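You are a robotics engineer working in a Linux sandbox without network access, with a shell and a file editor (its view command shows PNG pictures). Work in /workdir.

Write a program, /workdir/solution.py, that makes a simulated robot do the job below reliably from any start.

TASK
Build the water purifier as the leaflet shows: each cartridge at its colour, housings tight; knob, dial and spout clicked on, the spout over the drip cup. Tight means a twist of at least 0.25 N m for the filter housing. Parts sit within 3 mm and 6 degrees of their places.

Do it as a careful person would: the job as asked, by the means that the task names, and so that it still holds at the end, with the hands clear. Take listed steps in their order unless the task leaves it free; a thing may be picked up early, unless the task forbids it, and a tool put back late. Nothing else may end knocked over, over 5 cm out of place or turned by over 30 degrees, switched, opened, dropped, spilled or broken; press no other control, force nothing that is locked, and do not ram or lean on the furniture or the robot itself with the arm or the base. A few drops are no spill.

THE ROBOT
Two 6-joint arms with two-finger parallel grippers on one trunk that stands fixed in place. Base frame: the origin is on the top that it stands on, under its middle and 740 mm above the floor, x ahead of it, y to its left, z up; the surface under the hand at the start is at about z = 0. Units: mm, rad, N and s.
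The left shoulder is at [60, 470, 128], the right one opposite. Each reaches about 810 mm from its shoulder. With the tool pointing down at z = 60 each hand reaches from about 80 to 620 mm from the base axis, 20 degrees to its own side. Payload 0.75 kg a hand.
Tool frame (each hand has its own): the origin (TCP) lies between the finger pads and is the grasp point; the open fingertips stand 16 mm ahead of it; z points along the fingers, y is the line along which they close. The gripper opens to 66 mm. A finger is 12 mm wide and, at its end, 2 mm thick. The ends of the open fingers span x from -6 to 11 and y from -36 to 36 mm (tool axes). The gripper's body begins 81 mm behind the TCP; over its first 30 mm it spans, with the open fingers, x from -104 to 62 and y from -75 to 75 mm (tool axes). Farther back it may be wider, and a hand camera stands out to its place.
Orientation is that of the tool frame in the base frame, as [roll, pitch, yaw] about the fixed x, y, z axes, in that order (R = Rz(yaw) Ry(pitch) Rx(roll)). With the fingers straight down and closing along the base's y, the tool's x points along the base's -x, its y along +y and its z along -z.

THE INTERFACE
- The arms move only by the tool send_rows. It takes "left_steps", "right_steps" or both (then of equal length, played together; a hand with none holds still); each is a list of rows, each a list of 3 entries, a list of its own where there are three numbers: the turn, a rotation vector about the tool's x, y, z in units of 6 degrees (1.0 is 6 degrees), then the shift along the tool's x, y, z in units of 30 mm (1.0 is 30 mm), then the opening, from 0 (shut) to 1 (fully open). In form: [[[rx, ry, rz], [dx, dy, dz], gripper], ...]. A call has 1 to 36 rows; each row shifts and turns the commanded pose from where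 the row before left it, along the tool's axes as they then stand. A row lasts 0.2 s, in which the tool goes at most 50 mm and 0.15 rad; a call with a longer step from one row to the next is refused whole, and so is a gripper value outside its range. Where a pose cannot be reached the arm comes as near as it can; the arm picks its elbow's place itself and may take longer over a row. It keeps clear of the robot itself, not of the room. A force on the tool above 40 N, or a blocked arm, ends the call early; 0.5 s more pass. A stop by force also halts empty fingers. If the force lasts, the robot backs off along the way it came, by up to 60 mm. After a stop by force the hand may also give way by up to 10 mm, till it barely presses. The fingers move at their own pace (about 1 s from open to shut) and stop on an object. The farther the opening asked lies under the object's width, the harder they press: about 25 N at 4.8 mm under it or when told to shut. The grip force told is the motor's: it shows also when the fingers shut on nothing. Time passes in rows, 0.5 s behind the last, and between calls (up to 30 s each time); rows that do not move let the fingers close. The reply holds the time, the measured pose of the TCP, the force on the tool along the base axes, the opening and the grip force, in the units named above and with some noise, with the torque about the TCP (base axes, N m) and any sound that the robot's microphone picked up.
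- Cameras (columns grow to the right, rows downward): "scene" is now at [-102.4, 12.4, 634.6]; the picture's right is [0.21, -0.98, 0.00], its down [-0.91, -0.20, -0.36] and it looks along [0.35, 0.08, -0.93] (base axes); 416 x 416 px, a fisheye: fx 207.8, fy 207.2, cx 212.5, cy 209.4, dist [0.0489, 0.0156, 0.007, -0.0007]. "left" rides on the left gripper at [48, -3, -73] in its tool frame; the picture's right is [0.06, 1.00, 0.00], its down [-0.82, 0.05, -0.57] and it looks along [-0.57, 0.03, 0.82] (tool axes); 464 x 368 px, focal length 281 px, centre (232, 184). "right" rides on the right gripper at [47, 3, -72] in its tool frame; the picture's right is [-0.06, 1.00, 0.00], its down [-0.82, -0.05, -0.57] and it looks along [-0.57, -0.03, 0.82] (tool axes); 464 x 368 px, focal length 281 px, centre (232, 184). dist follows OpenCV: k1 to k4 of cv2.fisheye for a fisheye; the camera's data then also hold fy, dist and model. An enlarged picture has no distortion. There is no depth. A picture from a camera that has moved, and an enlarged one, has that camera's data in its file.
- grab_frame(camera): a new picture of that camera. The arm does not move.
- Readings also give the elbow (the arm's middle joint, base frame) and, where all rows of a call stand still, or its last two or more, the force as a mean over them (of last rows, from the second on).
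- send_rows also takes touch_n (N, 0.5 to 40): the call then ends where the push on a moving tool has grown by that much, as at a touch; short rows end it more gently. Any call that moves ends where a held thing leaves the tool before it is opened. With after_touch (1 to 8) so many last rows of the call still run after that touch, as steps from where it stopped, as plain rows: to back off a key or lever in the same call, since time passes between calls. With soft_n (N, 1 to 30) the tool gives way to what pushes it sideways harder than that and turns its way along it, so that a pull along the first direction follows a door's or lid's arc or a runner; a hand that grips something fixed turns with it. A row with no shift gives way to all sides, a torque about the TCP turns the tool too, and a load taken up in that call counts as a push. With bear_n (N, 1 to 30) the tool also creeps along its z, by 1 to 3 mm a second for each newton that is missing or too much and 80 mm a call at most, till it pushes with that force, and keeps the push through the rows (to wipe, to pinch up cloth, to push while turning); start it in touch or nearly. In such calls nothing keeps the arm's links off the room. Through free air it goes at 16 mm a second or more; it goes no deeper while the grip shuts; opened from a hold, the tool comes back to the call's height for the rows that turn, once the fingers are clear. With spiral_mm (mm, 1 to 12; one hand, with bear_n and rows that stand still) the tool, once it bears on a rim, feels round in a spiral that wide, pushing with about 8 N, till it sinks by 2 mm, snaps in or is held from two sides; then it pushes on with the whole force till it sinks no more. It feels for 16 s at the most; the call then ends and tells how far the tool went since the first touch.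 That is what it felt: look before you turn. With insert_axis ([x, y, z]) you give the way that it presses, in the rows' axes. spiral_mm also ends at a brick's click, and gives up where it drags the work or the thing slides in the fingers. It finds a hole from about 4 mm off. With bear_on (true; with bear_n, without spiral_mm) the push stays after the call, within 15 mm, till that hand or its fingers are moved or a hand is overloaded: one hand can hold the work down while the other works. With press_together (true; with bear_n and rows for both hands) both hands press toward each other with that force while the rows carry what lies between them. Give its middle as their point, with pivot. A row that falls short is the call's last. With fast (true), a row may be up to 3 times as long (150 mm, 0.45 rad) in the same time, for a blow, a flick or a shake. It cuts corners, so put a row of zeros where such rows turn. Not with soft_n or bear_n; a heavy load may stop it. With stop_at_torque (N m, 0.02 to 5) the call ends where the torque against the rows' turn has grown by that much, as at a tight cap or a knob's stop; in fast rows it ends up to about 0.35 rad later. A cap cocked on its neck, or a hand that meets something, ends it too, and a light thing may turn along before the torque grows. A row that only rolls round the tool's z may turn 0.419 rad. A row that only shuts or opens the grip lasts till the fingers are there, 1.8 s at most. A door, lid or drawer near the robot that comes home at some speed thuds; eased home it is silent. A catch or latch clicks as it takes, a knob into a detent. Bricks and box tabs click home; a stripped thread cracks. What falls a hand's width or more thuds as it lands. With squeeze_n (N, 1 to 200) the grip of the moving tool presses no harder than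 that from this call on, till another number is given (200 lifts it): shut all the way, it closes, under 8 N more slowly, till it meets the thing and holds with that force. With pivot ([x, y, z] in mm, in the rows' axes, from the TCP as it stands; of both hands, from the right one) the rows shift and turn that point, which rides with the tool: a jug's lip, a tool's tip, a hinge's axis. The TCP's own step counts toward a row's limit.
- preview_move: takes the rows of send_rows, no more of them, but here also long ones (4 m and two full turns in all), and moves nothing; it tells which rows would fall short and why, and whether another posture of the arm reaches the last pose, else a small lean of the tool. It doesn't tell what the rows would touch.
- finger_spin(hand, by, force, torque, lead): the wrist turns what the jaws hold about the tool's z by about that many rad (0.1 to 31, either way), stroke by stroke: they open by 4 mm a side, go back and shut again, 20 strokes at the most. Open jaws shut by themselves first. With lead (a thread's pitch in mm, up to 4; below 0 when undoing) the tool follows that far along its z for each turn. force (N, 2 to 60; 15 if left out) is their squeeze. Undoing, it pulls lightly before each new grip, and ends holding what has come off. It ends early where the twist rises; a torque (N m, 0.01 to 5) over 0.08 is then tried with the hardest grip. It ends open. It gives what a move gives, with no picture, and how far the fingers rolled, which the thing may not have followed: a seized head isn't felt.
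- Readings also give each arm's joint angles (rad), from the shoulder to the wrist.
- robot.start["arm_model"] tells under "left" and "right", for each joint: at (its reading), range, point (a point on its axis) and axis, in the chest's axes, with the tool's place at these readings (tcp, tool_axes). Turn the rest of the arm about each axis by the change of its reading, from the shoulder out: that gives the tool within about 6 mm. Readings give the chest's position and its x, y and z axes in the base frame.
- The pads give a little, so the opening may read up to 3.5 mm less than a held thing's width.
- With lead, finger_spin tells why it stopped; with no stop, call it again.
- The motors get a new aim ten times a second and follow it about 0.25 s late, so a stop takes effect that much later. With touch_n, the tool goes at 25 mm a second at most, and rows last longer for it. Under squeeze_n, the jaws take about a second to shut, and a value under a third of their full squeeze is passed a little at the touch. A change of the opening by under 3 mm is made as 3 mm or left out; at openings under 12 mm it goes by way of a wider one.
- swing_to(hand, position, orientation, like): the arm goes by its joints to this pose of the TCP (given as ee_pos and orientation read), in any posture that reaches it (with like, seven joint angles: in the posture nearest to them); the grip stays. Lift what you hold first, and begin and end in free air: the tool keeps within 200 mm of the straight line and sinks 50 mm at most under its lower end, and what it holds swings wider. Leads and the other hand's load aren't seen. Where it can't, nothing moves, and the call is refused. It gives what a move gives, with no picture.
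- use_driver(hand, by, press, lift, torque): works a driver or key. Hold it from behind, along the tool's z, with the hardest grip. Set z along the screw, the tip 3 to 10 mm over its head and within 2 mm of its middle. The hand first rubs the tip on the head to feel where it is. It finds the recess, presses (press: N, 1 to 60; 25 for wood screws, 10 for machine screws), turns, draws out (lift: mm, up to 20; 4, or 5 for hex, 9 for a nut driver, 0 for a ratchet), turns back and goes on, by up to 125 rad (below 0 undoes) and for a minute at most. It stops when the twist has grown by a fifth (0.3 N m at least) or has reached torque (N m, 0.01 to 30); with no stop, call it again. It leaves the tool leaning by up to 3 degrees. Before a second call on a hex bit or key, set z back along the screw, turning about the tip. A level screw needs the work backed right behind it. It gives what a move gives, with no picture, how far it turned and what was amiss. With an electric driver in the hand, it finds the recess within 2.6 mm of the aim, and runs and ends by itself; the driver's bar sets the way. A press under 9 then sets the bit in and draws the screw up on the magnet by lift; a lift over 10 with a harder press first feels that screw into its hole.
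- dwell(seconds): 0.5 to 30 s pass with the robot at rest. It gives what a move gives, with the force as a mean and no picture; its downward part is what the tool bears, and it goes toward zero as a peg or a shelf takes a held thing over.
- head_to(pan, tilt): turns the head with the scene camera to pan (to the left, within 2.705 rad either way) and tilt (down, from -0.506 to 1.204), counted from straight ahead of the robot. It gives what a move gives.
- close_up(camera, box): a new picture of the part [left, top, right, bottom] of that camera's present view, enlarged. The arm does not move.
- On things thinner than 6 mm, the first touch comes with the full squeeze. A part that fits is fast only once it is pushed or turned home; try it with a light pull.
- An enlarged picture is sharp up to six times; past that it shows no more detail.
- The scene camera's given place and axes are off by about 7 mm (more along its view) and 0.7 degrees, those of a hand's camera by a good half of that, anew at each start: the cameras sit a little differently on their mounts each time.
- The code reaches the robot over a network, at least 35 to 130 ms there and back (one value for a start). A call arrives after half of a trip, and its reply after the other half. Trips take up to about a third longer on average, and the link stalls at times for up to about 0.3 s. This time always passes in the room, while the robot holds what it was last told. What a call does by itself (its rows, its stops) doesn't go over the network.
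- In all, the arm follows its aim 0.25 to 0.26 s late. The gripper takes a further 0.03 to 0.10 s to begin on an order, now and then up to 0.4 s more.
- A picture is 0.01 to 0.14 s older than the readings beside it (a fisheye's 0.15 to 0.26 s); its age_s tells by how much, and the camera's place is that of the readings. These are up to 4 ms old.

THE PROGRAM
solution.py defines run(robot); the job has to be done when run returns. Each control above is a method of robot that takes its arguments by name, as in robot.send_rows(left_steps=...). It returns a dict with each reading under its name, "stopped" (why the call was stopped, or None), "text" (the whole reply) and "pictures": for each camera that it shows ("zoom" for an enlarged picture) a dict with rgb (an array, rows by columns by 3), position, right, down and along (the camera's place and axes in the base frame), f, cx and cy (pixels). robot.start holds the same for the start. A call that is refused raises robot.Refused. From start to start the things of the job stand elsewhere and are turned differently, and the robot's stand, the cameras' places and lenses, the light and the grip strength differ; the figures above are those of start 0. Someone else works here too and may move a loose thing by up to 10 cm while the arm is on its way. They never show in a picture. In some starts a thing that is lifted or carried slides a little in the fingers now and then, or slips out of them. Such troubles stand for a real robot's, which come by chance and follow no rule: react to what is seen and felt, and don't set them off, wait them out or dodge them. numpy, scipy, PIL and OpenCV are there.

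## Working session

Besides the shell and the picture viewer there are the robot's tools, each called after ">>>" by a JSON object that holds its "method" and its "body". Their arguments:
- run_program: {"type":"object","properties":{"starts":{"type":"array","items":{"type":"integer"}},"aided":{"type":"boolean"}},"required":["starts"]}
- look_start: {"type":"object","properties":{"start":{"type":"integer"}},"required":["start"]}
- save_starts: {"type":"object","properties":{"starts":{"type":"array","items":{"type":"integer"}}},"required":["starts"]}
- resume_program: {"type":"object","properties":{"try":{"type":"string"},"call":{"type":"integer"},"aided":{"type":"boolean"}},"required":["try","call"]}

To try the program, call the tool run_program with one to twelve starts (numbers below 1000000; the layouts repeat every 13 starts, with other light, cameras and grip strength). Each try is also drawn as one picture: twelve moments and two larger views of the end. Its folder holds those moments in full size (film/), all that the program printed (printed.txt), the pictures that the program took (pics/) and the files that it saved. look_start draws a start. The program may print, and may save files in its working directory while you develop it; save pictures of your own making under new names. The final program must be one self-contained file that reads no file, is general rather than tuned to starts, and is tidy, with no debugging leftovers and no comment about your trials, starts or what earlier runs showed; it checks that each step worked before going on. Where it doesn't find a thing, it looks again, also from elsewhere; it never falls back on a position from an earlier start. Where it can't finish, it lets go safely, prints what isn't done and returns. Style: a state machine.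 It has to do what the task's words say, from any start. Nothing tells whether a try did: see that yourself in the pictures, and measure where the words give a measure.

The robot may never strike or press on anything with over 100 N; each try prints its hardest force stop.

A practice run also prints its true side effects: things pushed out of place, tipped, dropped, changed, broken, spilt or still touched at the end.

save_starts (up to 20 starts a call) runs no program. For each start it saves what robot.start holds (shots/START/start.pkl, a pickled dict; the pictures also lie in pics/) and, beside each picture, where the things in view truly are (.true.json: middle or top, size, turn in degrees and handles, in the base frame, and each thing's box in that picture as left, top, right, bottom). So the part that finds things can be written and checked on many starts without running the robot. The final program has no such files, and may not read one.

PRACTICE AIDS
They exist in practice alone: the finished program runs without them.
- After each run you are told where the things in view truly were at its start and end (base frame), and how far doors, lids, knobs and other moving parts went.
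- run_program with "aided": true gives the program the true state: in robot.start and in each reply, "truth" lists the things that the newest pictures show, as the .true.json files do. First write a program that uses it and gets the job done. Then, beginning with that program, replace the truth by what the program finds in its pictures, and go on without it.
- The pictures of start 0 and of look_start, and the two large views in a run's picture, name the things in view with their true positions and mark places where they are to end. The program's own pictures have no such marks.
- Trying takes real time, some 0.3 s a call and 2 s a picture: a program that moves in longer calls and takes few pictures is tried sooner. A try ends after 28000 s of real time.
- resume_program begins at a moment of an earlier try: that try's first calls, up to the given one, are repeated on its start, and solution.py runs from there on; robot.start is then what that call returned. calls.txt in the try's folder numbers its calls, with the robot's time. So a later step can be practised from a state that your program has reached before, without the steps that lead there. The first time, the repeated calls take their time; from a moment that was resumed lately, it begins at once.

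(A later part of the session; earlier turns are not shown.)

```bash
cd /workdir/dev; cat src/80_job.py
```

```text
# ----------------------------------------------------------------- the job

MOST_TRIES = 10
THREAD = 2 * np.pi * BOWL.drop / PITCH  # how far a housing turns till it meets its ring
TWIST = 0.55  # N m at the wrist, which leaves the housing's share well over what is asked
HEAD_POSES = ((0.0, 1.0), (0.35, 0.85), (-0.35, 1.15))
# The hands' views of the base for the calibration: lean, roll, distance and place along the base.
CALIBRATION_VIEWS = ((0.2, 0, 260, 0), (0.1, 1.3, 210, -50), (0.1, -1.3, 210, 50), (-0.55, 2.6, 220, 0),
                     (-0.55, -2.6, 220, 0), (0.45, 0, 240, 0), (-0.2, 0, 260, 0))


class Job:
    """The state machine. Each state is a method that returns the next state."""

    def __init__(self, robot):
        self.rig = Rig(robot)
        self.head = HeadCamera(self.rig)
        self.calibration = self.bench = None
        self.part = self.move = self.stroke = None
        self.grip = None  # the held part's pose in the tool's frame
        self.goal = None  # where it is to go, as the hand's camera has it
        self.false_starts = 0

    @property
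    def arm(self):
        return self.move.arm

    @property
    def kind(self):
        return self.part.kind

    @property
    def entry(self):
        return self.bench.entry(self.part, self.move.goal)

    # moving about

    def go(self, arm, pose):
        """Takes a hand, with what it holds, to a pose through free air."""
        if not arm.aim_known:
            arm.rest()
        points, solids = hand_points(arm.opening), self.bench.solids() if self.bench else []
        if self.grip is not None and arm is self.arm:
            points = np.vstack([points, carry(self.grip, surface_points(self.kind.shape))])
            solids = self.bench.solids(self.part)
        arm.travel(plan_path(arm, arm.solve(pose)[0], points, solids))

    def park(self, but=None):
        """Takes the hands out of each other's way and out of the head camera's view."""
        for arm in self.rig.arms:
            rest = pose_of(tool_axes(0, 0), arm.told_shoulder + (230, -30 * arm.sign, 170))
            if arm is not but and np.linalg.norm(step_between(arm.pose, rest)[3:]) > 40:
                self.go(arm, rest)

    def aim_camera(self, arm, target, lean, roll, distance):
        """Points a hand's camera at a target, if the arm can do that with room to spare."""
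        bearing = np.arctan2(*(target - arm.shoulder)[1::-1])
        axes = turn(2, bearing) @ turn(1, -0.15 * np.arange(5)) @ tool_axes(roll, lean)
        poses = pose_of(axes, target - axes @ carry(arm.mount, unit(np.array([0, -0.2, 1])) * distance))
        q, room = arm.solve(poses)
        able = (room > 0.05) & (arm_clearance(arm, q, hand_points(FULL_OPENING), self.bench.solids(), 60) > 55)
        if able.any():
            self.go(arm, poses[able.argmax()])
        return able.any()

    def tool_for(self, goal):
        """The tool's pose that has the held part at a goal."""
        if not self.kind.shape.round:
            return goal @ inverse(self.grip)
        axes = self.move.put[:3, :3]
        axes = swing(axes @ self.grip[:3, 2], goal[:3, 2]) @ axes
        return pose_of(axes, goal[:3, 3] - axes @ self.grip[:3, 3])

    def over_goal(self, height):
        return shifted(self.tool_for(self.goal), UP * height)

    def centre(self, height):
        """Brings the held part's foot to so far over its goal, and well onto the goal's axis."""
        self.arm.glide(self.over_goal(height), 30, touch_n=20)
        error = self.arm.settle(self.over_goal(height), 0.6, self.grip[:3, 3], upright=0.25)
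        say('centred %.1f' % error, self.held_miss())  #dev

    def descend(self, height):
        """Lowers the held part till its foot is so far over its goal. Returns how much is left of the way."""
        for _ in range(2):
            self.arm.follow(self.arm.line(self.over_goal(height), 22), free=False, touch_n=20)
            self.check_hold()
            say('down to %.0f' % height, self.held_miss(), self.arm.reads('contact_force'))  #dev
            if self.held_miss()[2] - height < 1.5 or self.arm.reads("contact_force")[2] > 8:
                break
        return self.held_miss()[2] - height

    def along_stroke(self, angles, turned):
        """Joints at angles of the screwing stroke, for a housing that has been turned on so far."""
        steps = np.asarray(angles) / SPIN_STEP
        before = np.clip(steps.astype(int), 0, len(self.stroke) - 2)
        sunk = -UP * np.minimum(np.broadcast_to(turned, steps.shape), THREAD)[:, None] * PITCH / (2 * np.pi)
        a, b = (self.arm.solve(shifted(self.stroke[before + i], sunk))[0] for i in (0, 1))
        return a + (b - a) * (steps - before)[:, None]

    # looking and feeling

    def holds(self):
        return -4 < self.arm.opening - self.kind.width < 2.5

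    def check_hold(self):
        if not self.holds():
            raise Trouble(f"the {self.part.name} is not in the fingers")

    def held_miss(self):
        """How far the held part's foot is from its goal."""
        return (self.arm.pose @ self.grip)[:3, 3] - self.goal[:3, 3]

    def lay_out(self, view):
        """Starts the picture of the table afresh."""
        self.bench = Bench(self.rig.arms, self.calibration.base)
        scan = Scan(view, self.bench)
        scan.find_base()
        self.bench.fixtures += scan.find_leaflet()
        scan.find_loose_things()

    def close_look(self, pose):
        """A wide and an enlarged picture of the part by the working hand."""
        middle = carry(pose, self.kind.shape.centre)
        away = np.linalg.norm(middle - carry(self.arm.pose, self.arm.mount[:3, 3]))
        zoom = min(0.95 * away / self.kind.shape.size, 4)
        return [self.arm.look()] + ([self.arm.look(middle, zoom)] if zoom > 1.3 else [])

    def sight(self, pose, doubt, heights, tilt):
        """Fits the part within so many mm of a pose, near one of the heights over it, and tilted by about so much."""
        shape, views = self.kind.shape, self.close_look(pose)
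        turns = [0.0] if shape.round and abs(pose[2, 2]) > 0.9 else span(0.15, 0.03 + tilt / 3)
        tilts, shifts = span(2 * tilt, 0.07), span(doubt, 1.5 + 5 * tilt)
        about = pose_of(place=carry(pose, shape.centre))
        guesses = nudged(about, grid(tilts, tilts, turns, shifts, shifts, heights)) @ inverse(about) @ pose
        fit = seek_shape(views, shape, guesses, [tilt, tilt, 0.03, 4, 4, 2], self.bench.solids(self.part))
        say('sight', self.part.name, 'found %.2f/%.2f vis %.2f' % (fit.found, fit.outline, fit.visible), step_between(pose, fit.pose) / [DEG, DEG, DEG, 1, 1, 1], 'truth', versus(self, fit.pose)); show('sight', views[-1], [(shape, fit.pose)])  #dev
        return fit

    def measure_grip(self):
        """Finds how the part sits in the fingers. Returns whether it has slid far."""
        tool, pinch = self.arm.pose, pose_of(place=carry(inverse(self.grip), PINCH))
        views, shape = self.close_look(tool @ self.grip), About(self.kind.shape, pinch[:3, 3])
        slides = span(min(self.kind.shape.height / 2 + 4, 24), 1.5)
        guesses = tool @ nudged(self.grip @ pinch, grid([0], span(0.4, 0.04), [0], slides, [0], slides))
        sway = 0.05 if self.kind.wall else 0.015
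        fit = seek_shape(views, shape, guesses, [sway, 0.04, sway, 2, 0.7, 2], axes=tool[:3, :3],
                         likely=[tool @ self.grip @ pinch])
        slide = step_between(self.grip @ pinch, inverse(tool) @ fit.pose)
        say('grip %.2f/%.2f vis %.2f' % (fit.found, fit.outline, fit.visible), slide / [DEG, DEG, DEG, 1, 1, 1], 'opening', self.arm.opening, 'truth', versus(self, fit.pose @ inverse(pinch)), 'before', versus(self, tool @ self.grip)); show('grip', views[-1], [(shape, fit.pose)])  #dev
        if fit.outline < 0.45:
            return False
        self.grip = inverse(tool) @ fit.pose @ inverse(pinch)
        return np.linalg.norm(slide[:3]) > 0.15 or np.linalg.norm(slide[3:]) > 7

    def measure_goal(self):
        """Where the goal on the base is, by the hand that holds the part over it, or else by the head."""
        view, seat, base = self.arm.look(), pose_of(place=self.part.seat[:3, 3]), self.bench.base
        blockers = [solid for part in self.bench.parts if part.home for solid in part.solids]
        blockers += [solid.placed(self.arm.pose @ self.grip) for solid in self.kind.shape.blinds]
        fit = fit_shape([view], About(BASE, seat[:3, 3]), base @ seat, [0.003, 0.003, 0.005, 1.2, 1.2, 0.7], 3.5,
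                        blockers)
        say('base found %.2f vis %.2f' % (fit.found, fit.visible), step_between(base @ seat, fit.pose) / [DEG, DEG, DEG, 1, 1, 1], 'sd', np.sqrt(np.diag(np.linalg.inv(fit.information + np.diag([1e5, 1e5, 4e4, .7, .7, 2]))))[3:]); show('base', view, [(About(BASE, seat[:3, 3]), fit.pose)])  #dev
        if fit.found > 0.4 and fit.visible > 0.02:
            return fit.pose @ inverse(base @ seat) @ self.move.goal
        Scan(self.head.look(), self.bench).find_base()
        if self.bench.base is not base:
            self.move.goal = self.bench.base @ inverse(base) @ self.move.goal
            raise Trouble("the base has been shifted")
        return self.move.goal

    # states: getting ready

    def orient(self):
        """Finds the base and what stands around it."""
        self.park()
        self.head.turn_to(*HEAD_POSES[self.false_starts % len(HEAD_POSES)])
        view = self.head.look()
        fit = find_base(view)
        say('base', fit.pose[:3, 3], heading(fit.pose) / DEG, fit.found, fit.visible)  #dev
        if fit.found < 0.5:
            raise Trouble("the base is not to be seen")
        self.calibration = Calibration(self.rig.arms, self.head, view, fit)
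        self.lay_out(view)
        return self.calibrate

    def calibrate(self):
        """Lets each hand look at its fingers, and at the base from several sides."""
        calibration = self.calibration
        for arm in self.rig.arms:
            fingers_seen, seen = calibration.see_fingers(arm), 0
            calibration.solve()
            for lean, roll, distance, along in CALIBRATION_VIEWS:
                if self.aim_camera(arm, carry(calibration.base, (along, 0, DECK)), lean, roll, distance):
                    fingers_seen = fingers_seen or calibration.see_fingers(arm)
                    seen += calibration.see_base(arm, (0.16, 0.08, 0.05)[min(seen, 2)])
                    say(arm.side, fingers_seen, seen, arm.offsets * 100, step_between(arm.told_mount, arm.mount) * [100, 100, 100, 1, 1, 1], calibration.base[:2, 3], heading(calibration.base) / DEG)  #dev
            self.park()
            if seen < 4 or not fingers_seen:
                raise Trouble(f"the {arm.side} hand has not seen enough to be calibrated")
        say('misses', np.linalg.norm(calibration.misses(calibration.state)[39:].reshape(-1, 6), axis=1))  #dev
        self.lay_out(self.head.look())
        if self.bench.base is not calibration.base:
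            raise Trouble("the base has been shifted during the calibration")
        return self.choose

    # states: fetching a part

    def choose(self):
        """Goes on to the leaflet's next step."""
        self.part = next((part for part in self.bench.parts if not part.done), None)
        if self.part is None:
            return self.finish
        return self.seize if self.part.home else self.survey

    def survey(self):
        """Looks over the table, where things may have been moved."""
        self.park()
        scan = Scan(self.head.look(), self.bench)
        scan.find_base()
        scan.find_loose_things()
        show_bench(scan)  #dev
        return self.plan if self.bench.supply(self.part) else self.search

    def search(self):
        """Looks for a missing part with the hands' cameras."""
        self.part.tumbled = True
        for arm in self.rig.arms:
            for x, y in ((280, 80), (480, 100), (450, 340), (260, 300), (330, 520), (120, 220)):
                if self.aim_camera(arm, np.array([x, y * arm.sign, 0]), -0.35, 0.0, 340):
                    Scan(arm.look(), self.bench).find_part(self.part)
                    if self.part.pose is not None:
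                        return self.plan
            self.park()
        raise Trouble(f"the {self.part.name} is not to be seen")

    def plan(self):
        self.move = self.bench.plan(self.part)
        say('PLAN', self.part.name, self.arm.side, 'merit %.2f' % self.move.merit, 'seat' if self.move.final else (self.move.goal[:2, 3], heading(self.move.goal) / DEG), 'leans %.0f %.0f' % (angle_between(self.move.take[:3, 2], -UP) / DEG, angle_between(self.move.put[:3, 2], -UP) / DEG), 'from', self.part.pose[:3, 3], 'truth', versus(self, self.part.pose))  #dev
        return self.approach

    def approach(self):
        self.park(but=self.arm)
        self.arm.set_jaw(spread_for(self.kind))
        self.go(self.arm, backed(self.move.take))
        return self.locate

    def locate(self):
        """Looks at the part from close by."""
        part = self.part
        flat = min(abs(part.pose[2, 2]), 1 - abs(part.pose[2, 2])) < 0.001 or not part.tumbled
        fit = self.sight(part.pose, 12, span(6, 2), (0.006 if part.pose[2, 2] > 0.999 else 0.02) if flat else 0.11)
        if fit.outline < 0.5:
            part.pose, part.tumbled = None, True
            raise Trouble(f"the {part.name} is not where it was")
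        step = step_between(part.pose, fit.pose)
        self.move.take, part.pose, part.tumbled = fit.pose @ inverse(part.pose) @ self.move.take, fit.pose, False
        if np.linalg.norm(step[3:]) > 14 or np.linalg.norm(step[:3]) > 0.12:
            return self.plan
        return self.grasp

    def grasp(self):
        arm, take = self.arm, self.move.take
        arm.glide(backed(take, 38))
        arm.settle(backed(take, 38), 2.5)
        arm.glide(take, 25, touch_n=25)
        error = arm.settle(take, 1.0)
        miss = step_between(np.eye(4), inverse(arm.pose) @ take) * (0, 1, 0, 1, 0, 1)
        self.grip = nudged(np.eye(4), miss) @ inverse(take) @ self.part.pose
        arm.set_jaw(0)
        say('grasp err %.1f' % error, 'opening', arm.opening, 'force', arm.reads('finger_force'), 'shift', step_between(self.part.pose, arm.pose @ self.grip)[3:])  #dev
        self.check_hold()
        return self.lift

    def lift(self):
        rise = max(self.bench.entry(self.part, self.part.pose) + HOVER, LIFT)
        self.arm.glide(shifted(self.arm.pose, UP * rise), 40)
        self.check_hold()
        self.measure_grip()
        return self.bring

    # states: putting it on

    def bring(self):
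        """Carries the part over its goal, or over a free spot if the grip will not do for the goal."""
        if not self.bench.adapt(self.move, self.part, self.grip):
            self.move = self.bench.plan_rest(self.part, self.arm, self.grip)
        self.goal = self.move.goal
        spare = min(self.kind.shape.height / 4, 25)  # a tall part may hang lower than it did
        overs = np.array([self.over_goal(max(self.entry + HOVER, LIFT) + spare * share) for share in (1, 0.5, 0)])
        self.go(self.arm, overs[np.argmax(np.r_[self.arm.solve(overs[:2])[1] > 0, True])])
        return self.align

    def align(self):
        self.check_hold()
        if self.measure_grip():
            raise Trouble(f"the {self.part.name} has slid in the fingers")
        if not self.entry:
            return self.set_down
        self.goal = self.measure_goal()
        return self.hook_ring if self.kind is SEAL else self.insert

    def set_down(self):
        self.arm.glide(self.over_goal(8), 40, touch_n=25)
        self.descend(-1.5)
        return self.release

    def hook_ring(self):
        """Dips the ring's free side over the head, draws it against the head and lowers the held side."""
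        arm, tool = self.arm, self.tool_for(self.goal)
        side = unit((carry(tool, PINCH) - self.goal[:3, 3]) * (1, 1, 0))

        def at(height, beyond, tilt=HOOK_TILT):
            tilted = tool @ self.grip @ hooked(inverse(self.grip), tilt)
            return shifted(tilted, UP * (SEAL.entry + height) - side * beyond)

        arm.glide(at(10, 3), 30)
        arm.settle(at(10, 3), 1.0, self.grip[:3, 3], upright=0.4)
        dip = arm.solve(at(0.5, 3))[0]
        corners = [arm.joints, dip, dip, arm.pushing(at(0.5, 0), 2.5 * side),
                   arm.pushing(at(-3, 0, HOOK_TILT / 3), 2.5 * side - 2 * UP)]
        arm.follow(np.concatenate([np.linspace(a, b, 6)[1:] for a, b in zip(corners, corners[1:])]), free=False)
        overshoot = self.held_miss() @ side
        say('hook', overshoot, self.held_miss(), arm.reads('contact_force'), 'side', side)  #dev
        arm.follow([arm.joints] * 2, free=False)
        say('eased', self.held_miss(), arm.reads('contact_force'))  #dev
        self.check_hold()
        if overshoot > 4:
            raise Trouble(f"the {self.part.name} has not caught on its head")
        return self.release

    def insert(self):
        """Lowers the part onto its place, and feels for the way where it stands on something."""
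        kind, self.rig.sounds = self.kind, []
        lowest = (4 if self.move.final else 1) if kind.clicks else kind.drop - 1.5
        self.centre(self.entry + 4)
        for height in sorted({max(self.entry - 7, lowest), lowest}, reverse=True):
            if self.held_miss()[2] > height + 30:
                self.centre(height + 9)
            if self.descend(height) > 3.5:
                stopped = self.arm.press(8, 0.6, spiral_mm=6)
                say('spiral', stopped, self.held_miss(), self.arm.reads('contact_force'))  #dev
                self.check_hold()
                if self.held_miss()[2] - height > 4.5:
                    raise Trouble(f"the {self.part.name} does not go on")
                self.goal = shifted(self.goal, self.held_miss() * (1, 1, 0))
        return self.click if kind.clicks and self.move.final else self.release

    def click(self):
        for force in (25, 30):
            if "snap" not in self.rig.sounds:
                stopped = self.arm.press(force)
                say('press', force, stopped, self.held_miss(), self.arm.reads('contact_force'), self.rig.sounds)  #dev
        if "snap" not in self.rig.sounds:
            raise Trouble(f"the {self.part.name} has not clicked on")
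        return self.release

    def release(self):
        self.arm.set_jaw(spread_for(self.kind, letting_go=True))
        self.part.pose, self.grip = self.arm.pose @ self.grip, None
        self.arm.glide(backed(self.arm.pose), 60)
        return self.inspect

    def inspect(self):
        """Looks whether the part has stayed where it was put. A housing is proved by screwing it on."""
        part, final = self.part, self.move.final
        if not (final and self.kind is BOWL):
            heights = np.arange(-4, min(self.entry, 16) + 5, 2)
            fit = self.sight(self.goal, 6, heights, 0.11 if self.kind.wall else 0.02)
            part.pose, miss = fit.pose, step_between(self.goal, fit.pose)
            if fit.outline < 0.4 and not (final and self.kind.clicks):
                part.pose, part.tumbled = None, True
                raise Trouble(f"the {part.name} has not stayed where it was put")
            if not final:
                return self.survey
            if not self.kind.clicks and (np.linalg.norm(miss[3:]) > 4 or np.linalg.norm(miss[:2]) > 5 * DEG):
                raise Trouble(f"the {part.name} does not sit right")
        part.pose = shifted(self.bench.base @ part.seat, UP * BOWL.drop * (self.kind is BOWL))
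        part.home, part.done, part.turned = True, self.kind is not BOWL, 0.0
        return self.choose

    # states: screwing a housing tight

    def seize(self):
        """Brings a hand round the top of a housing that stands on its thread."""
        arm, self.stroke = self.bench.plan_stroke(self.part)
        self.move = Move(arm, self.stroke[0], self.stroke[-1], 0.0)
        first = arm.forward(self.along_stroke([0.0], self.part.turned)[0])
        say('stroke', arm.side, len(self.stroke), first[:3, 3], angle_between(first[:3, 2], -UP) / DEG)  #dev
        self.park(but=arm)
        arm.set_jaw(FULL_OPENING)
        self.go(arm, self.over_housing(first))
        arm.settle(self.over_housing(first), 2)
        arm.glide(first, 25, touch_n=25)
        arm.settle(first, 1.5)
        return self.screw

    def over_housing(self, tool):
        return shifted(tool, UP * (self.part.pose[2, 3] + HOUSING.height + 32 - tool[2, 3]))

    def screw(self):
        """One stroke of the wrist; slowly where the end of the thread is near."""
        arm, part = self.arm, self.part
        arm.set_jaw(0)
        if arm.opening < FILTER.width + 5:
            part.home, part.pose, part.tumbled = False, None, True
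        self.check_hold()
        sweep, pace = (len(self.stroke) - 1) * SPIN_STEP, 0.03
        if part.turned < THREAD - 1.9:
            sweep, pace = min(sweep, THREAD - 1.5 - part.turned), 0.14
        angles = np.linspace(0, sweep, int(sweep / pace) + 2)[1:]
        before = arm.pose
        stopped = arm.follow(self.along_stroke(angles, part.turned + angles), free=False, stop_at_torque=0.15)
        tight = stopped and self.twist()
        swept = (np.arctan2(*before[1::-1, 1]) - np.arctan2(*arm.pose[1::-1, 1]) + 0.3) % (2 * np.pi) - 0.3
        part.turned += swept
        say('screw', stopped, 'turned %.2f' % part.turned, arm.reads('moment'), arm.opening)  #dev
        arm.set_jaw(FULL_OPENING if tight else LOOSE)
        if stopped:
            arm.rest()
        if tight:
            return self.leave_housing
        if part.turned > 2 * THREAD:
            part.home = False
            raise Trouble(f"the {part.name} does not take the thread")
        arm.follow(self.along_stroke(np.linspace(swept, 0, int(abs(swept) / SPIN_STEP) + 2), part.turned))
        return self.screw

    def twist(self):
        """Turns on in small steps. Returns whether the housing holds against the twist."""
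        for step in range(8):
            about = -UP @ self.arm.pose[:3, :3] * 0.02 / (6 * DEG)
            self.arm.send([[about.tolist(), [0, 0, 0], 0.0]] + [[[0, 0, 0], [0, 0, 0], 0.0]] * 3)
            twist = self.arm.reads("moment")[2]
            say('twist', self.arm.reads('moment'), self.arm.joints[5])  #dev
            if twist > TWIST or step > 1 and twist < 0.3:
                break
        return twist > TWIST

    def leave_housing(self):
        part = self.part
        self.arm.glide(self.over_housing(self.arm.pose), 60)
        if part.turned < THREAD - 1.2:
            raise Trouble(f"the {part.name} binds before the end of its thread")
        part.pose, part.done = self.bench.base @ part.seat, True
        return self.choose

    # states: when something has gone wrong

    def recover(self, trouble):
        """The state to go on with after a trouble."""
        print(f"setback: {trouble}")
        if self.part is None:
            self.false_starts += 1
            return self.orient if self.false_starts < MOST_TRIES else self.give_up
        self.part.tries += 1
        if self.part.tries > MOST_TRIES:
            return self.give_up
        return self.withdraw if self.grip is not None and self.holds() else self.retreat

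    def rise_clear(self):
        """Lifts the held part off whatever it is on."""
        entry = self.bench.entry(self.part, self.arm.pose @ self.grip)
        self.arm.rest()
        if entry:
            self.arm.glide(shifted(self.arm.pose, UP * (entry + HOVER)), 30)

    def withdraw(self):
        """Lifts the part off and tries again, now and then with a new grip."""
        self.rise_clear()
        self.check_hold()
        self.measure_grip()
        if self.part.tries % 3 == 0 and self.kind is not SWAN_NECK:
            self.move = self.bench.plan_rest(self.part, self.arm, self.grip)
        return self.bring

    def retreat(self):
        """Opens the empty hand and takes it back."""
        if self.grip is not None:
            self.part.pose, self.part.tumbled, self.grip = None, True, None
        if self.move is not None:
            arm, self.move = self.arm, None
            arm.set_jaw(max(arm.opening, FULL_OPENING if self.part.home else spread_for(self.kind, letting_go=True)))
            arm.rest()
            ways = np.array([backed(arm.pose, 75 if self.part.home else 45), shifted(arm.pose, 45 * UP)])
            able = arm.solve(ways)[1] > -0.1
            if able.any() and arm.pose[2, 3] < 180:
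                arm.glide(ways[able.argmax()], 40)
        return self.choose

    def give_up(self):
        """Sets down what is held and takes the hands away."""
        try:
            if self.grip is not None and self.holds():
                self.rise_clear()
                self.move = self.bench.plan_rest(self.part, self.arm, self.grip)
                self.goal = self.move.goal
                self.go(self.arm, self.over_goal(max(self.entry + HOVER, LIFT)))
                self.set_down()
        except (Trouble, self.rig.robot.Refused) as trouble:
            print(f"setback: {trouble}")
        with suppress(Trouble, self.rig.robot.Refused):
            self.retreat()
        return self.finish

    def finish(self):
        """Takes the hands clear and tells what is left."""
        with suppress(Trouble, self.rig.robot.Refused):
            self.park()
        left = [part.name for part in (self.bench.parts if self.bench else leaflet_steps()) if not part.done]
        print("not done: " + ", ".join(left) if left else "the purifier is built")


def run(robot):
    job = Job(robot)
    state = job.orient
    while state:
        try:
            state = state()
        except (Trouble, robot.Refused) as trouble:
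            state = job.recover(trouble)
```

```bash
cd /workdir/dev; cat src/10_geometry.py src/20_shapes.py
```

```text
"""Builds the three-stage water purifier of the leaflet.

The program finds the parts with the head camera, calibrates both arms on the
purifier's base, and then runs a state machine over the leaflet's steps. Each
part is looked at again by the hand before it is taken, measured in the
fingers, brought over its place, felt home and checked.

Units are mm, rad and N. A pose is a 4 x 4 matrix in the robot's base frame.
"""
from contextlib import suppress
from dataclasses import dataclass, field
from functools import cache

import cv2
import numpy as np
from scipy.optimize import least_squares
from scipy.spatial.transform import Rotation
from scipy.stats import theilslopes

# ---------------------------------------------------------------- geometry

X_AXIS, Y_AXIS, UP = np.eye(3)
DEG = np.pi / 180


def unit(v):
    return v / np.maximum(np.linalg.norm(v, axis=-1, keepdims=True), 1e-9)


def wrap(angle):
    return (angle + np.pi) % (2 * np.pi) - np.pi


def angle_between(a, b):
    return np.arccos(np.clip(np.sum(unit(a) * unit(b), axis=-1), -1, 1))


def turn(axis, angle):
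    """Rotation matrices about coordinate axis 0, 1 or 2."""
    angle = np.asarray(angle, float)
    i, j = (axis + 1) % 3, (axis + 2) % 3
    m = np.zeros(angle.shape + (3, 3))
    m[..., axis, axis] = 1
    m[..., i, i] = m[..., j, j] = np.cos(angle)
    m[..., j, i] = np.sin(angle)
    m[..., i, j] = -m[..., j, i]
    return m


def rotation(vector):
    return Rotation.from_rotvec(vector).as_matrix()


def rotation_vector(matrix):
    return Rotation.from_matrix(matrix).as_rotvec()


def swing(a, b):
    """The smallest rotation that takes direction a to direction b."""
    return rotation(unit(np.cross(a, b)) * angle_between(a, b))


def pose_of(axes=np.eye(3), place=(0, 0, 0)):
    axes, place = np.asarray(axes, float), np.asarray(place, float)
    pose = np.zeros(np.broadcast_shapes(axes.shape[:-2], place.shape[:-1]) + (4, 4))
    pose[..., :3, :3], pose[..., :3, 3], pose[..., 3, 3] = axes, place, 1
    return pose


def inverse(pose):
    axes = np.swapaxes(pose[..., :3, :3], -1, -2)
    return pose_of(axes, -(axes @ pose[..., :3, 3:])[..., 0])


def carry(pose, points):
    """Points of a pose's own frame in the outer frame."""
    return np.asarray(points, float) @ pose[:3, :3].T + pose[:3, 3]


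def shifted(pose, by):
    return pose_of(pose[..., :3, :3], pose[..., :3, 3] + by)


def nudged(pose, step):
    """The pose turned about its own origin by step[:3] and shifted by step[3:], in outer axes."""
    step = np.asarray(step, float)
    return pose_of(rotation(step[..., :3]) @ pose[:3, :3], pose[:3, 3] + step[..., 3:])


def step_between(a, b):
    """The step that nudges pose a onto pose b."""
    return np.r_[rotation_vector(b[:3, :3] @ a[:3, :3].T), b[:3, 3] - a[:3, 3]]


def heading(pose):
    return np.arctan2(pose[1, 0], pose[0, 0])


def grid(*axes):
    return np.stack(np.meshgrid(*axes, indexing="ij"), -1).reshape(-1, len(axes))


def span(half, step):
    count = int(half / step)
    return np.arange(-count, count + 1) * step


@dataclass
class Solid:
    """A cylinder (radius, half height) or a box (three half sizes) about a pose."""
    pose: np.ndarray
    half: tuple

    def placed(self, pose):
        return Solid(pose @ self.pose, self.half)

    def distance(self, points):
        p = np.abs((points - self.pose[:3, 3]) @ self.pose[:3, :3])
        if len(self.half) == 2:
            p = np.stack([np.hypot(p[..., 0], p[..., 1]), p[..., 2]], -1)
        d = p - self.half
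        return np.linalg.norm(np.maximum(d, 0), axis=-1) + np.minimum(d.max(-1), 0)

    def hides(self, points, eye, margin):
        """Whether the lines of sight from the eye to the points pass through the solid."""
        back = inverse(self.pose)
        p = carry(back, points)
        d = carry(back, eye) - p
        d[np.abs(d) < 1e-9] = 1e-9
        half = np.add(self.half, margin)
        flat = slice(2, 3) if len(half) == 2 else slice(0, 3)
        limit = half[-1:] if len(half) == 2 else half
        a, b = (-limit - p[:, flat]) / d[:, flat], (limit - p[:, flat]) / d[:, flat]
        enter, leave = np.minimum(a, b).max(1), np.maximum(a, b).min(1)
        if len(half) == 2:
            dd = (d[:, :2] ** 2).sum(1)
            middle = -(p[:, :2] * d[:, :2]).sum(1) / dd
            chord = middle ** 2 - ((p[:, :2] ** 2).sum(1) - half[0] ** 2) / dd
            root = np.sqrt(np.maximum(chord, 0))
            enter, leave = np.maximum(enter, middle - root), np.minimum(leave, middle + root)
        return (np.maximum(enter, 0) < leave) & (leave < 1)


def cylinder(radius, low, high, at=(0, 0)):
    return Solid(pose_of(place=(*at, (low + high) / 2)), (radius, (high - low) / 2))


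def box(low, high):
    return Solid(pose_of(place=np.add(low, high) / 2), tuple(np.subtract(high, low) / 2))


def rod(start, end, radius):
    along = np.subtract(end, start)
    return Solid(pose_of(swing(UP, along), np.add(start, end) / 2), (radius, np.linalg.norm(along) / 2))


# ------------------------------------------------------------------ shapes
# A shape tells the edges that an eye sees of it, as rows of
# (x, y, z, direction along the edge, direction out of the edge's dark side, weight, kind).

ANY_EDGE, DARK_INSIDE, DARK_LINE = 0, 1, 2


def edge_rows(points, along, out=0.0, weight=1.0, kind=ANY_EDGE):
    rows = np.zeros((len(points), 11))
    rows[:, :3], rows[:, 3:6], rows[:, 6:9], rows[:, 9], rows[:, 10] = points, along, out, weight, kind
    return rows


def line_edge(start, end, pitch, **looks):
    along = np.subtract(end, start)
    count = max(2, int(np.linalg.norm(along) / pitch))
    share = (np.arange(count)[:, None] + 0.5) / count
    return edge_rows(np.add(start, share * along), unit(along), **looks)


def sides(half):
    """Of a rectangle's sides: the outward and the lengthwise direction, the distance and the half length."""
    return [(sign * out, along, reach, length) for sign in (-1, 1)
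            for out, along, reach, length in ((X_AXIS, Y_AXIS, *half), (Y_AXIS, X_AXIS, *half[::-1]))]


class Lathe:
    """A turned shape. Its profile (radius, height, how plainly that corner shows) runs
    outward along the bottom, up the outside and inward over the top. Its colour is
    sampled on a cylinder within it (radius, lowest and highest point)."""
    round = True

    def __init__(self, profile, kind=ANY_EDGE, pitch=2.5, within=(0, 0, 0)):
        self.profile = np.array(profile, float)
        self.kind, self.pitch = kind, pitch
        corners = self.profile[:, :2]
        self.radius, self.height = corners.max(0)
        self.centre, self.size = UP * self.height / 2, np.hypot(2 * self.radius, self.height)
        run = np.roll(corners, -1, 0) - corners
        self.normals = unit(np.stack([run[:, 1], -run[:, 0]], 1))
        self.solids = self.blinds = [cylinder(self.radius, 0, self.height)]
        bore = corners[:, 0].min()
        if bore > self.height / 2:
            wall = carry(pose_of(place=self.centre), turn(2, np.arange(13) * 30 * DEG)[..., 0] * (bore + self.radius) / 2)
            self.blinds = [rod(a, b, np.hypot(self.radius - bore, self.height) / 2.4) for a, b in zip(wall, wall[1:])]
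        angles = np.arange(34) * 2.4
        self.samples = np.c_[within[0] * np.cos(angles), within[0] * np.sin(angles), np.linspace(*within[1:], 34)]
        section = np.zeros((int(self.height * 8) + 16, int(self.radius * 8) + 16), np.uint8)
        cv2.fillPoly(section, [np.round(corners * 8 + (0, 8)).astype(np.int32)], 1)
        self.section = cv2.erode(section, np.ones((5, 5), np.uint8))

    def hidden(self, points, eye):
        steps = np.geomspace(0.7, 2 * self.radius + self.height, 28)[:, None, None]
        p = points + steps * unit(eye - points)
        row = np.clip(p[..., 2] * 8 + 8.5, 0, self.section.shape[0] - 1).astype(int)
        column = np.clip(np.hypot(p[..., 0], p[..., 1]) * 8 + 0.5, 0, self.section.shape[1] - 1).astype(int)
        return self.section[row, column].any(0)

    def edges(self, eye):
        rows = []
        away, bearing = np.hypot(eye[0], eye[1]), np.arctan2(eye[1], eye[0])
        for i, (r, z, plain) in enumerate(self.profile):
            before, after = self.normals[i - 1], self.normals[i]
            if r > 0 and plain >= 0:
                a = np.linspace(0, 2 * np.pi, max(12, int(2 * np.pi * r / self.pitch)), endpoint=False)
                out = np.stack([np.cos(a), np.sin(a), 0 * a], 1)
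                sight = np.stack([out @ eye - r, np.full(len(a), eye[2] - z)], 1)
                faces = (sight @ before > 0).astype(int) + (sight @ after > 0)
                convex = before[0] * after[1] - before[1] * after[0] > 0
                outline = (faces == 1) & convex
                weight = np.where(outline, 1.0, plain * (faces == 2))
                outer = outline & (r >= self.radius - 2)
                circle = edge_rows(r * out + z * UP, np.cross(UP, out), out, weight, self.kind * outer)
                rows.append(circle[weight > 0])
            r2, z2 = self.profile[(i + 1) % len(self.profile), :2]
            if after[0] > 0.9 and z2 - z > self.pitch:
                reach = (r - after[1] * (eye[2] - z) / after[0]) / max(away, 1e-6)
                for side in (-1, 1) if abs(reach) < 1 else ():
                    a = bearing + side * np.arccos(reach)
                    out = np.array([np.cos(a), np.sin(a), 0])
                    rows.append(line_edge(r * out + z * UP, r2 * out + z2 * UP, self.pitch, out=out,
                                          kind=self.kind * (r >= self.radius - 2)))
        rows = np.concatenate(rows)
        return rows[~self.hidden(rows[:, :3], eye)]


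class ClearLathe(Lathe):
    """A clear turned shape on an opaque nut. The edges of the nut and of the hollow show through it."""

    def __init__(self, profile, hollow, nut, within):
        super().__init__(profile, within=within)
        self.hollow, self.nut = hollow, nut
        self.solids, self.blinds = self.solids + nut.solids, nut.blinds
        self.radius = nut.radius

    def edges(self, eye):
        nut = self.nut.edges(eye)
        nut[:, 9] *= 0.6
        rows = np.concatenate([super().edges(eye), self.hollow.edges(eye)])
        return np.concatenate([rows[~self.nut.hidden(rows[:, :3], eye)], nut])


DECK = 26.0
HEAD = Lathe([(0, 0, 0), (22.6, 0, 0), (23.5, 14.7, 0), (7.3, 14.7, 0), (7.3, 27.8, 0.2), (5.3, 30, 0.3), (0, 30, 0)],
             DARK_INSIDE)
POST = Lathe([(0, 0, 0), (9, 0, 0), (9, 2, 0), (4, 2, 0), (4, 11.8, 0.2), (0, 11.8, 0)], DARK_INSIDE, 1.5)
STUB = Lathe([(0, 0, 0), (8.7, 0, 0), (8.7, 10.3, 0.2), (6, 10.3, 0), (6, 25, 0.2), (0, 25, 0)], DARK_INSIDE, 1.5)
SEAT = Lathe([(27.7, 0, -1), (30, 0, -1), (30, 5, 0.3), (28, 5, 0.3)], pitch=5)


class PurifierBase:
    """The base: x runs along it toward the spout, y toward the heads, and z = 0 is the table."""
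    round = False
    half = (162.0, 75.0)
    heads = [np.array([x, 35.0, DECK]) for x in (-115.0, -31.0, 53.0)]
    labels = [np.array([x, -8.0, DECK]) for x in (-115.0, -31.0, 53.0)]
    dial_post = np.array([-115.0, -43.0, DECK])
    knob_post = np.array([49.0, -43.0, DECK])
    stub = np.array([127.0, 35.0, DECK])
    seat = np.array([122.0, -34.0, DECK])

    def __init__(self):
        self.features = [(HEAD, at) for at in self.heads] + [
            (POST, self.dial_post), (POST, self.knob_post), (STUB, self.stub), (SEAT, self.seat)]
        self.bosses = [cylinder(23.4, DECK, DECK + 15, at[:2]) for at in self.heads]
        self.bosses += [cylinder(7.3, DECK, DECK + 30, at[:2]) for at in self.heads]
        self.bosses += [cylinder(8, DECK, DECK + 25, self.stub[:2])]
        self.bosses += [cylinder(4.5, DECK, DECK + 12, at[:2]) for at in (self.dial_post, self.knob_post)]
        self.solids = [box((-162, -75, 0), (162, 75, DECK)), cylinder(30, 0, DECK + 5, self.seat[:2])] + self.bosses

    def edges(self, eye):
        rows = []
        for i, middle in enumerate(self.labels):
            half, kind = ((32.3, 7.35), DARK_LINE) if i == 0 else ((32.8, 7.85), DARK_INSIDE)
            for out, along, reach, length in sides(half):
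                at = middle + out * reach
                rows.append(line_edge(at - along * (length - 1.5), at + along * (length - 1.5), 2.5,
                                      out=out, kind=kind))
        for out, along, reach, length in sides((160.7, 74.4)):
            if eye @ out < reach - 5:
                at = out * reach + UP * (DECK - 1.8)
                rows.append(line_edge(at - along * (length - 10), at + along * (length - 10), 7,
                                      out=-out, weight=0.3, kind=DARK_INSIDE))
        rows = np.concatenate(rows)
        for boss in self.bosses:
            rows = rows[~boss.hides(rows[:, :3], eye, 1.0)]
        rows = [rows]
        for shape, at in self.features:
            rows.append(shape.edges(eye - at))
            rows[-1][:, :3] += at
        return np.concatenate(rows)


class Slab:
    """A square-edged block that lies on z = 0."""
    round = False

    def __init__(self, half_length, half_width, height, pitch=2.5):
        self.half, self.height, self.pitch = (half_length, half_width), height, pitch
        self.solids = [box((-half_length, -half_width, 0), (half_length, half_width, height))]
        self.centre, self.radius = UP * height / 2, half_width
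        self.samples = grid(np.linspace(4 - half_length, half_length - 4, 9),
                            np.linspace(4 - half_width, half_width - 4, 4), [height])

    def edges(self, eye):
        rows = []
        for out, along, reach, length in sides(self.half):
            ends = [out * reach + sign * along * length for sign in (-1, 1)]
            facing = eye @ out > reach
            rows.append(line_edge(*(ends + UP * self.height), self.pitch, weight=0.5 if facing else 1.0))
            if facing:
                rows.append(line_edge(*ends, self.pitch, weight=0.5))
        return np.concatenate(rows)


class SwanNeck:
    """The spout: a socket about z, and a tube that rises from it, arches along x and points down again."""
    round = False

    def __init__(self, socket, tube, top, reach, bends, mouth):
        self.socket, self.tube, self.reach = socket, tube, reach
        self.radius, self.height = reach / 2 + socket.radius, top + tube
        self.centre, self.size = np.array([reach / 2, 0, top / 2]), np.hypot(2 * self.radius, self.height)
        arc = np.linspace(0, np.pi / 2, 9)
        corner = np.stack([1 - np.cos(arc), 0 * arc, np.sin(arc) - 1], 1)
        line = np.vstack([(0, 0, socket.height), corner * bends[0] + (0, 0, top),
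                          corner[::-1] * (-bends[1], 0, bends[1]) + (reach, 0, top), (reach, 0, mouth)])
        run = np.r_[0, np.cumsum(np.linalg.norm(np.diff(line, axis=0), axis=1))]
        self.middle = np.stack([np.interp(np.linspace(0, run[-1], 90), run, c) for c in line.T], 1)
        self.samples = np.vstack([socket.samples[::4], self.middle[::3]])
        self.solids = self.blinds = socket.solids + [
            rod(line[a], line[b], tube + 1) for a, b in ((0, 1), (1, 5), (5, 9), (9, 10), (10, 14), (14, 18), (18, 19))]

    def edges(self, eye):
        along = unit(np.gradient(self.middle, axis=0))
        out = np.cross(along, unit(eye - self.middle))
        plain = np.linalg.norm(out, axis=1) > 0.3
        rows = [edge_rows(self.middle + side * self.tube * unit(out), along)[plain] for side in (-1, 1)]
        rows = np.concatenate(rows + [self.socket.edges(eye)])
        sight = unit(eye - rows[:, :3])[:, None]
        gap = self.middle - rows[:, None, :3]
        ahead = (gap * sight).sum(-1)
        behind_tube = (ahead > 2) & ((gap ** 2).sum(-1) - ahead ** 2 < (self.tube - 0.6) ** 2)
        return rows[~behind_tube.any(1)]


class About:
    """A shape whose frame is shifted to another of its points."""
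    round = False

    def __init__(self, shape, point):
        self.shape, self.point = shape, point

    def edges(self, eye):
        rows = self.shape.edges(eye + self.point)
        rows[:, :3] -= self.point
        return rows


class Fingers:
    """Both fingers at an opening, in the tool's frame."""
    round = False
    tip_near, tip_far = np.array([8.4, 0.25, 16.0]), np.array([-2.05, 0.2, 16.0])
    outer_near, inner_far = np.array([13.4, 12.5, -10.0]), np.array([-15.2, 3.9, -20.0])

    def __init__(self, opening):
        self.opening = opening

    def corners(self, points, side):
        return (np.array(points, float) + Y_AXIS * self.opening / 2) * (1, side, 1)

    def edges(self, eye):
        rows = []
        for side in (-1, 1):
            a, b, c, d = self.corners([self.outer_near, self.tip_near, self.tip_far, self.inner_far], side)
            inward = -side * Y_AXIS
            rows += [line_edge(a, b + 0.1 * (a - b), 1.0, out=X_AXIS, kind=DARK_INSIDE),
                     line_edge(b + 0.1 * (c - b), c + 0.1 * (b - c), 0.7, out=inward, kind=DARK_INSIDE),
                     line_edge(c + 0.05 * (d - c), d, 1.3, out=inward, kind=DARK_INSIDE)]
        return np.concatenate(rows)

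    def hulls(self):
        root = [(24, 2, -42), (24, 23, -42), (-24, 2, -42), (-24, 23, -42), (26, 3, -52), (26, 24, -52),
                (-26, 3, -52), (-26, 24, -52)]
        tip = [self.tip_near, self.tip_far, self.tip_near + 1.5 * Y_AXIS, self.outer_near, self.inner_far]
        carrier = [(27 * np.cos(a), y, 27 * np.sin(a) - 50) for a in np.arange(-1, 5) * 35 * DEG for y in (11, 50)]
        slide = grid((-22, 22), (3, 52), (-52, -78))
        return [self.corners(points, side) for points in (root + tip, carrier, slide) for side in (-1, 1)]


RING = Lathe([(24.8, 0, 0), (28.7, 0, 0), (29.5, 0.8, 0), (29.5, 4.2, 0), (28.7, 5, 0), (24.8, 5, 0), (24, 4.2, 0),
              (24, 0.8, 0)], DARK_INSIDE, within=(26.8, 2.5, 2.5))
CARTRIDGE = Lathe([(7.6, 0, 0.5), (19.3, 0, 0), (19.9, 1, 0), (19.8, 94.7, 0.7), (7.6, 94.7, 1)], within=(15, 4, 91))
NUT = Lathe([(23.9, 0, 0.5), (29.3, 0, 0.5), (29.3, 14, 0.5), (23.9, 14, 1)])
HOLLOW = Lathe([(0, 14, -1), (23.7, 14, -1), (23.7, 105.6, 0.7), (21.4, 108, 0), (0, 108, -1)])
HOUSING = ClearLathe([(0, 14, -1), (27, 14, -1), (27, 107, 0), (26.2, 110, 0), (24, 112.2, 0), (21, 113, 0),
                      (0, 113, -1)], HOLLOW, NUT, within=(20, 35, 104))
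DIAL = Lathe([(0, 0, 0), (19.7, 0, 0), (19.7, 12.4, 0.3), (18.5, 14, 0.3), (0, 14, 0)], pitch=2, within=(16, 4, 12))
KNOB = Lathe([(0, 0, 0), (14.6, 0, 0), (14.6, 18.3, 0.3), (13.5, 20, 0.3), (0, 20, 0)], pitch=1.7, within=(11, 4, 17))
CUP = Lathe([(0, 0, 0), (26, 0, 0), (27, 1, 0), (27, 22, 1), (24.1, 22, 1), (24.1, 17, 0.3), (20.9, 17, 0.5),
             (20.9, 5, 0.3), (0, 5, 0)], within=(21, 3, 14))
GRILLE = Lathe([(0, 0, 0), (22, 0, 0), (23.5, 1.5, 0), (23.5, 9, 0.7), (0, 9, 0)], within=(20.5, 7, 9))
COLLAR = Lathe([(9.5, 0, 0), (18, 0, 0), (18, 8, 0.5), (16, 10, 0.5), (9.5, 10, 1)], pitch=1.7, within=(13.5, 8, 10))
SOCKET = Lathe([(0, 0, 0), (11, 0, 0), (11, 29, 0.5), (10.4, 30.2, 0.5), (5, 30.2, -1), (0, 30.2, 0)], pitch=2,
               within=(7, 4, 27))
SPOUT = SwanNeck(SOCKET, tube=4.85, top=120.0, reach=68.0, bends=(37.0, 21.0), mouth=74.0)
RING_BOARD = Slab(125, 30.5, 7, pitch=5)
PEG_BLOCK = Slab(32, 28, 10)
SPOUT_ON_PEG = pose_of(turn(1, 3.5 * DEG), (-13.5, 0, 12))
PEG_TOP = 37.0
RIBS = 14.0  # the height at which the rings lie on their board
RING_BOARD.solids.append(box((-125, -16, 0), (125, 16, RIBS - 1)))
BASE = PurifierBase()


# ------------------------------------------------------------------- parts

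@dataclass(frozen=True)
class Hold:
    """A way to take a part."""
    height: float      # over its foot, where the pads meet its axis
    past: float = 0.0  # how far the fingertips reach beyond that point
    cost: float = 0.0
    sides: int = 1     # from how many sides, evenly spread
    out: float = 0.0   # how far that point lies off the axis, which rules out a firm push


@dataclass(frozen=True, eq=False)
class Kind:
    """A kind of part: how it is held and how it goes on."""
    shape: object
    width: float  # between the fingers
    holds: tuple
    rest: float   # height of its foot over the deck when it is home
    entry: float  # how far above that it first meets what it goes on
    drop: float = 0.0  # how far over its rest it is let go
    wall: float = 0.0  # radius at which it is taken by its wall
    clicks: bool = False


SEAL = Kind(RING, 5.5, (Hold(1.5),), rest=0, entry=16, drop=14, wall=27)
FILTER = Kind(CARTRIDGE, 40, (Hold(80, 8), Hold(60, 8, 0.3)), rest=16, entry=14)
BOWL = Kind(HOUSING, 54, (Hold(95, 8), Hold(65, 8, 0.3)), rest=5, entry=106, drop=10)
MONTH_DIAL = Kind(DIAL, 39.5, (Hold(3),), rest=3, entry=9, clicks=True)
FLOW_KNOB = Kind(KNOB, 29.5, (Hold(6),), rest=3, entry=9, clicks=True)
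DRIP_CUP = Kind(CUP, 54, (Hold(9),), rest=0, entry=5)
DRIP_GRILLE = Kind(GRILLE, 47, (Hold(4.5),), rest=16, entry=6)
SPOUT_COLLAR = Kind(COLLAR, 36, (Hold(2),), rest=0, entry=25)
SWAN_NECK = Kind(SPOUT, 10, (Hold(88, 13, 0, 2), Hold(52, 11, 0.4, 24), Hold(52, 5, 0.8, 24),
                             Hold(120, 13, 0.2, 2, out=38)), rest=10.3, entry=15, clicks=True)

# Colours, as the ranges of lightness and of blueness against the table.
WHITE = (0.33, 2.0), (-0.25, 0.12)
PALE = (0.1, 2.0), (-0.2, 0.1)
GREY = (-0.9, -0.1), (-0.08, 0.12)
BLACK = (-4.0, -0.55), (-0.8, 0.25)
BLUE = (-0.8, 0.5), (0.6, 3.0)
CLEAR = (-0.45, 0.25), (0.08, 0.45)
ORANGE = (-0.8, 0.5), (-4.0, -1.25)
WOOD = (-0.9, 0.3), (-1.25, -0.45)
CHROME = (-1.5, 2.0), (-0.45, -0.025)


@dataclass(eq=False)
class Part:
    name: str
    kind: Kind
    colour: tuple
    seat: np.ndarray         # where it belongs, in the frame of the purifier's base
    pose: np.ndarray = None  # where it is, if that is known
    home: bool = False       # whether it is on its seat
    done: bool = False       # whether it is also fast there
    tumbled: bool = False    # whether it may have fallen
    turned: float = 0.0      # how far it has been screwed on
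    tries: int = 0

    @property
    def solids(self):
        return [solid.placed(self.pose) for solid in self.kind.shape.solids]

    @property
    def middle(self):
        return carry(self.pose, self.kind.shape.centre)


def leaflet_steps():
    """The parts in the leaflet's order."""
    steps = [(f"sealing ring {i + 1}", SEAL, BLACK, at) for i, at in enumerate(BASE.heads)]
    steps += [(f"{name} cartridge", FILTER, colour, at)
              for name, colour, at in zip(("sediment", "carbon", "membrane"), (WHITE, BLACK, BLUE), BASE.heads)]
    steps += [(f"filter housing {i + 1}", BOWL, CLEAR, BASE.heads[i]) for i in (1, 0, 2)]
    steps += [("month dial", MONTH_DIAL, ORANGE, BASE.dial_post), ("flow knob", FLOW_KNOB, BLUE, BASE.knob_post),
              ("drip cup", DRIP_CUP, GREY, BASE.seat), ("drip grille", DRIP_GRILLE, PALE, BASE.seat),
              ("spout collar", SPOUT_COLLAR, CHROME, BASE.stub), ("spout", SWAN_NECK, CHROME, BASE.stub)]
    return [Part(name, kind, colour, pose_of(turn(2, -92 * DEG), at + UP * kind.rest))
            for name, kind, colour, at in steps]
```

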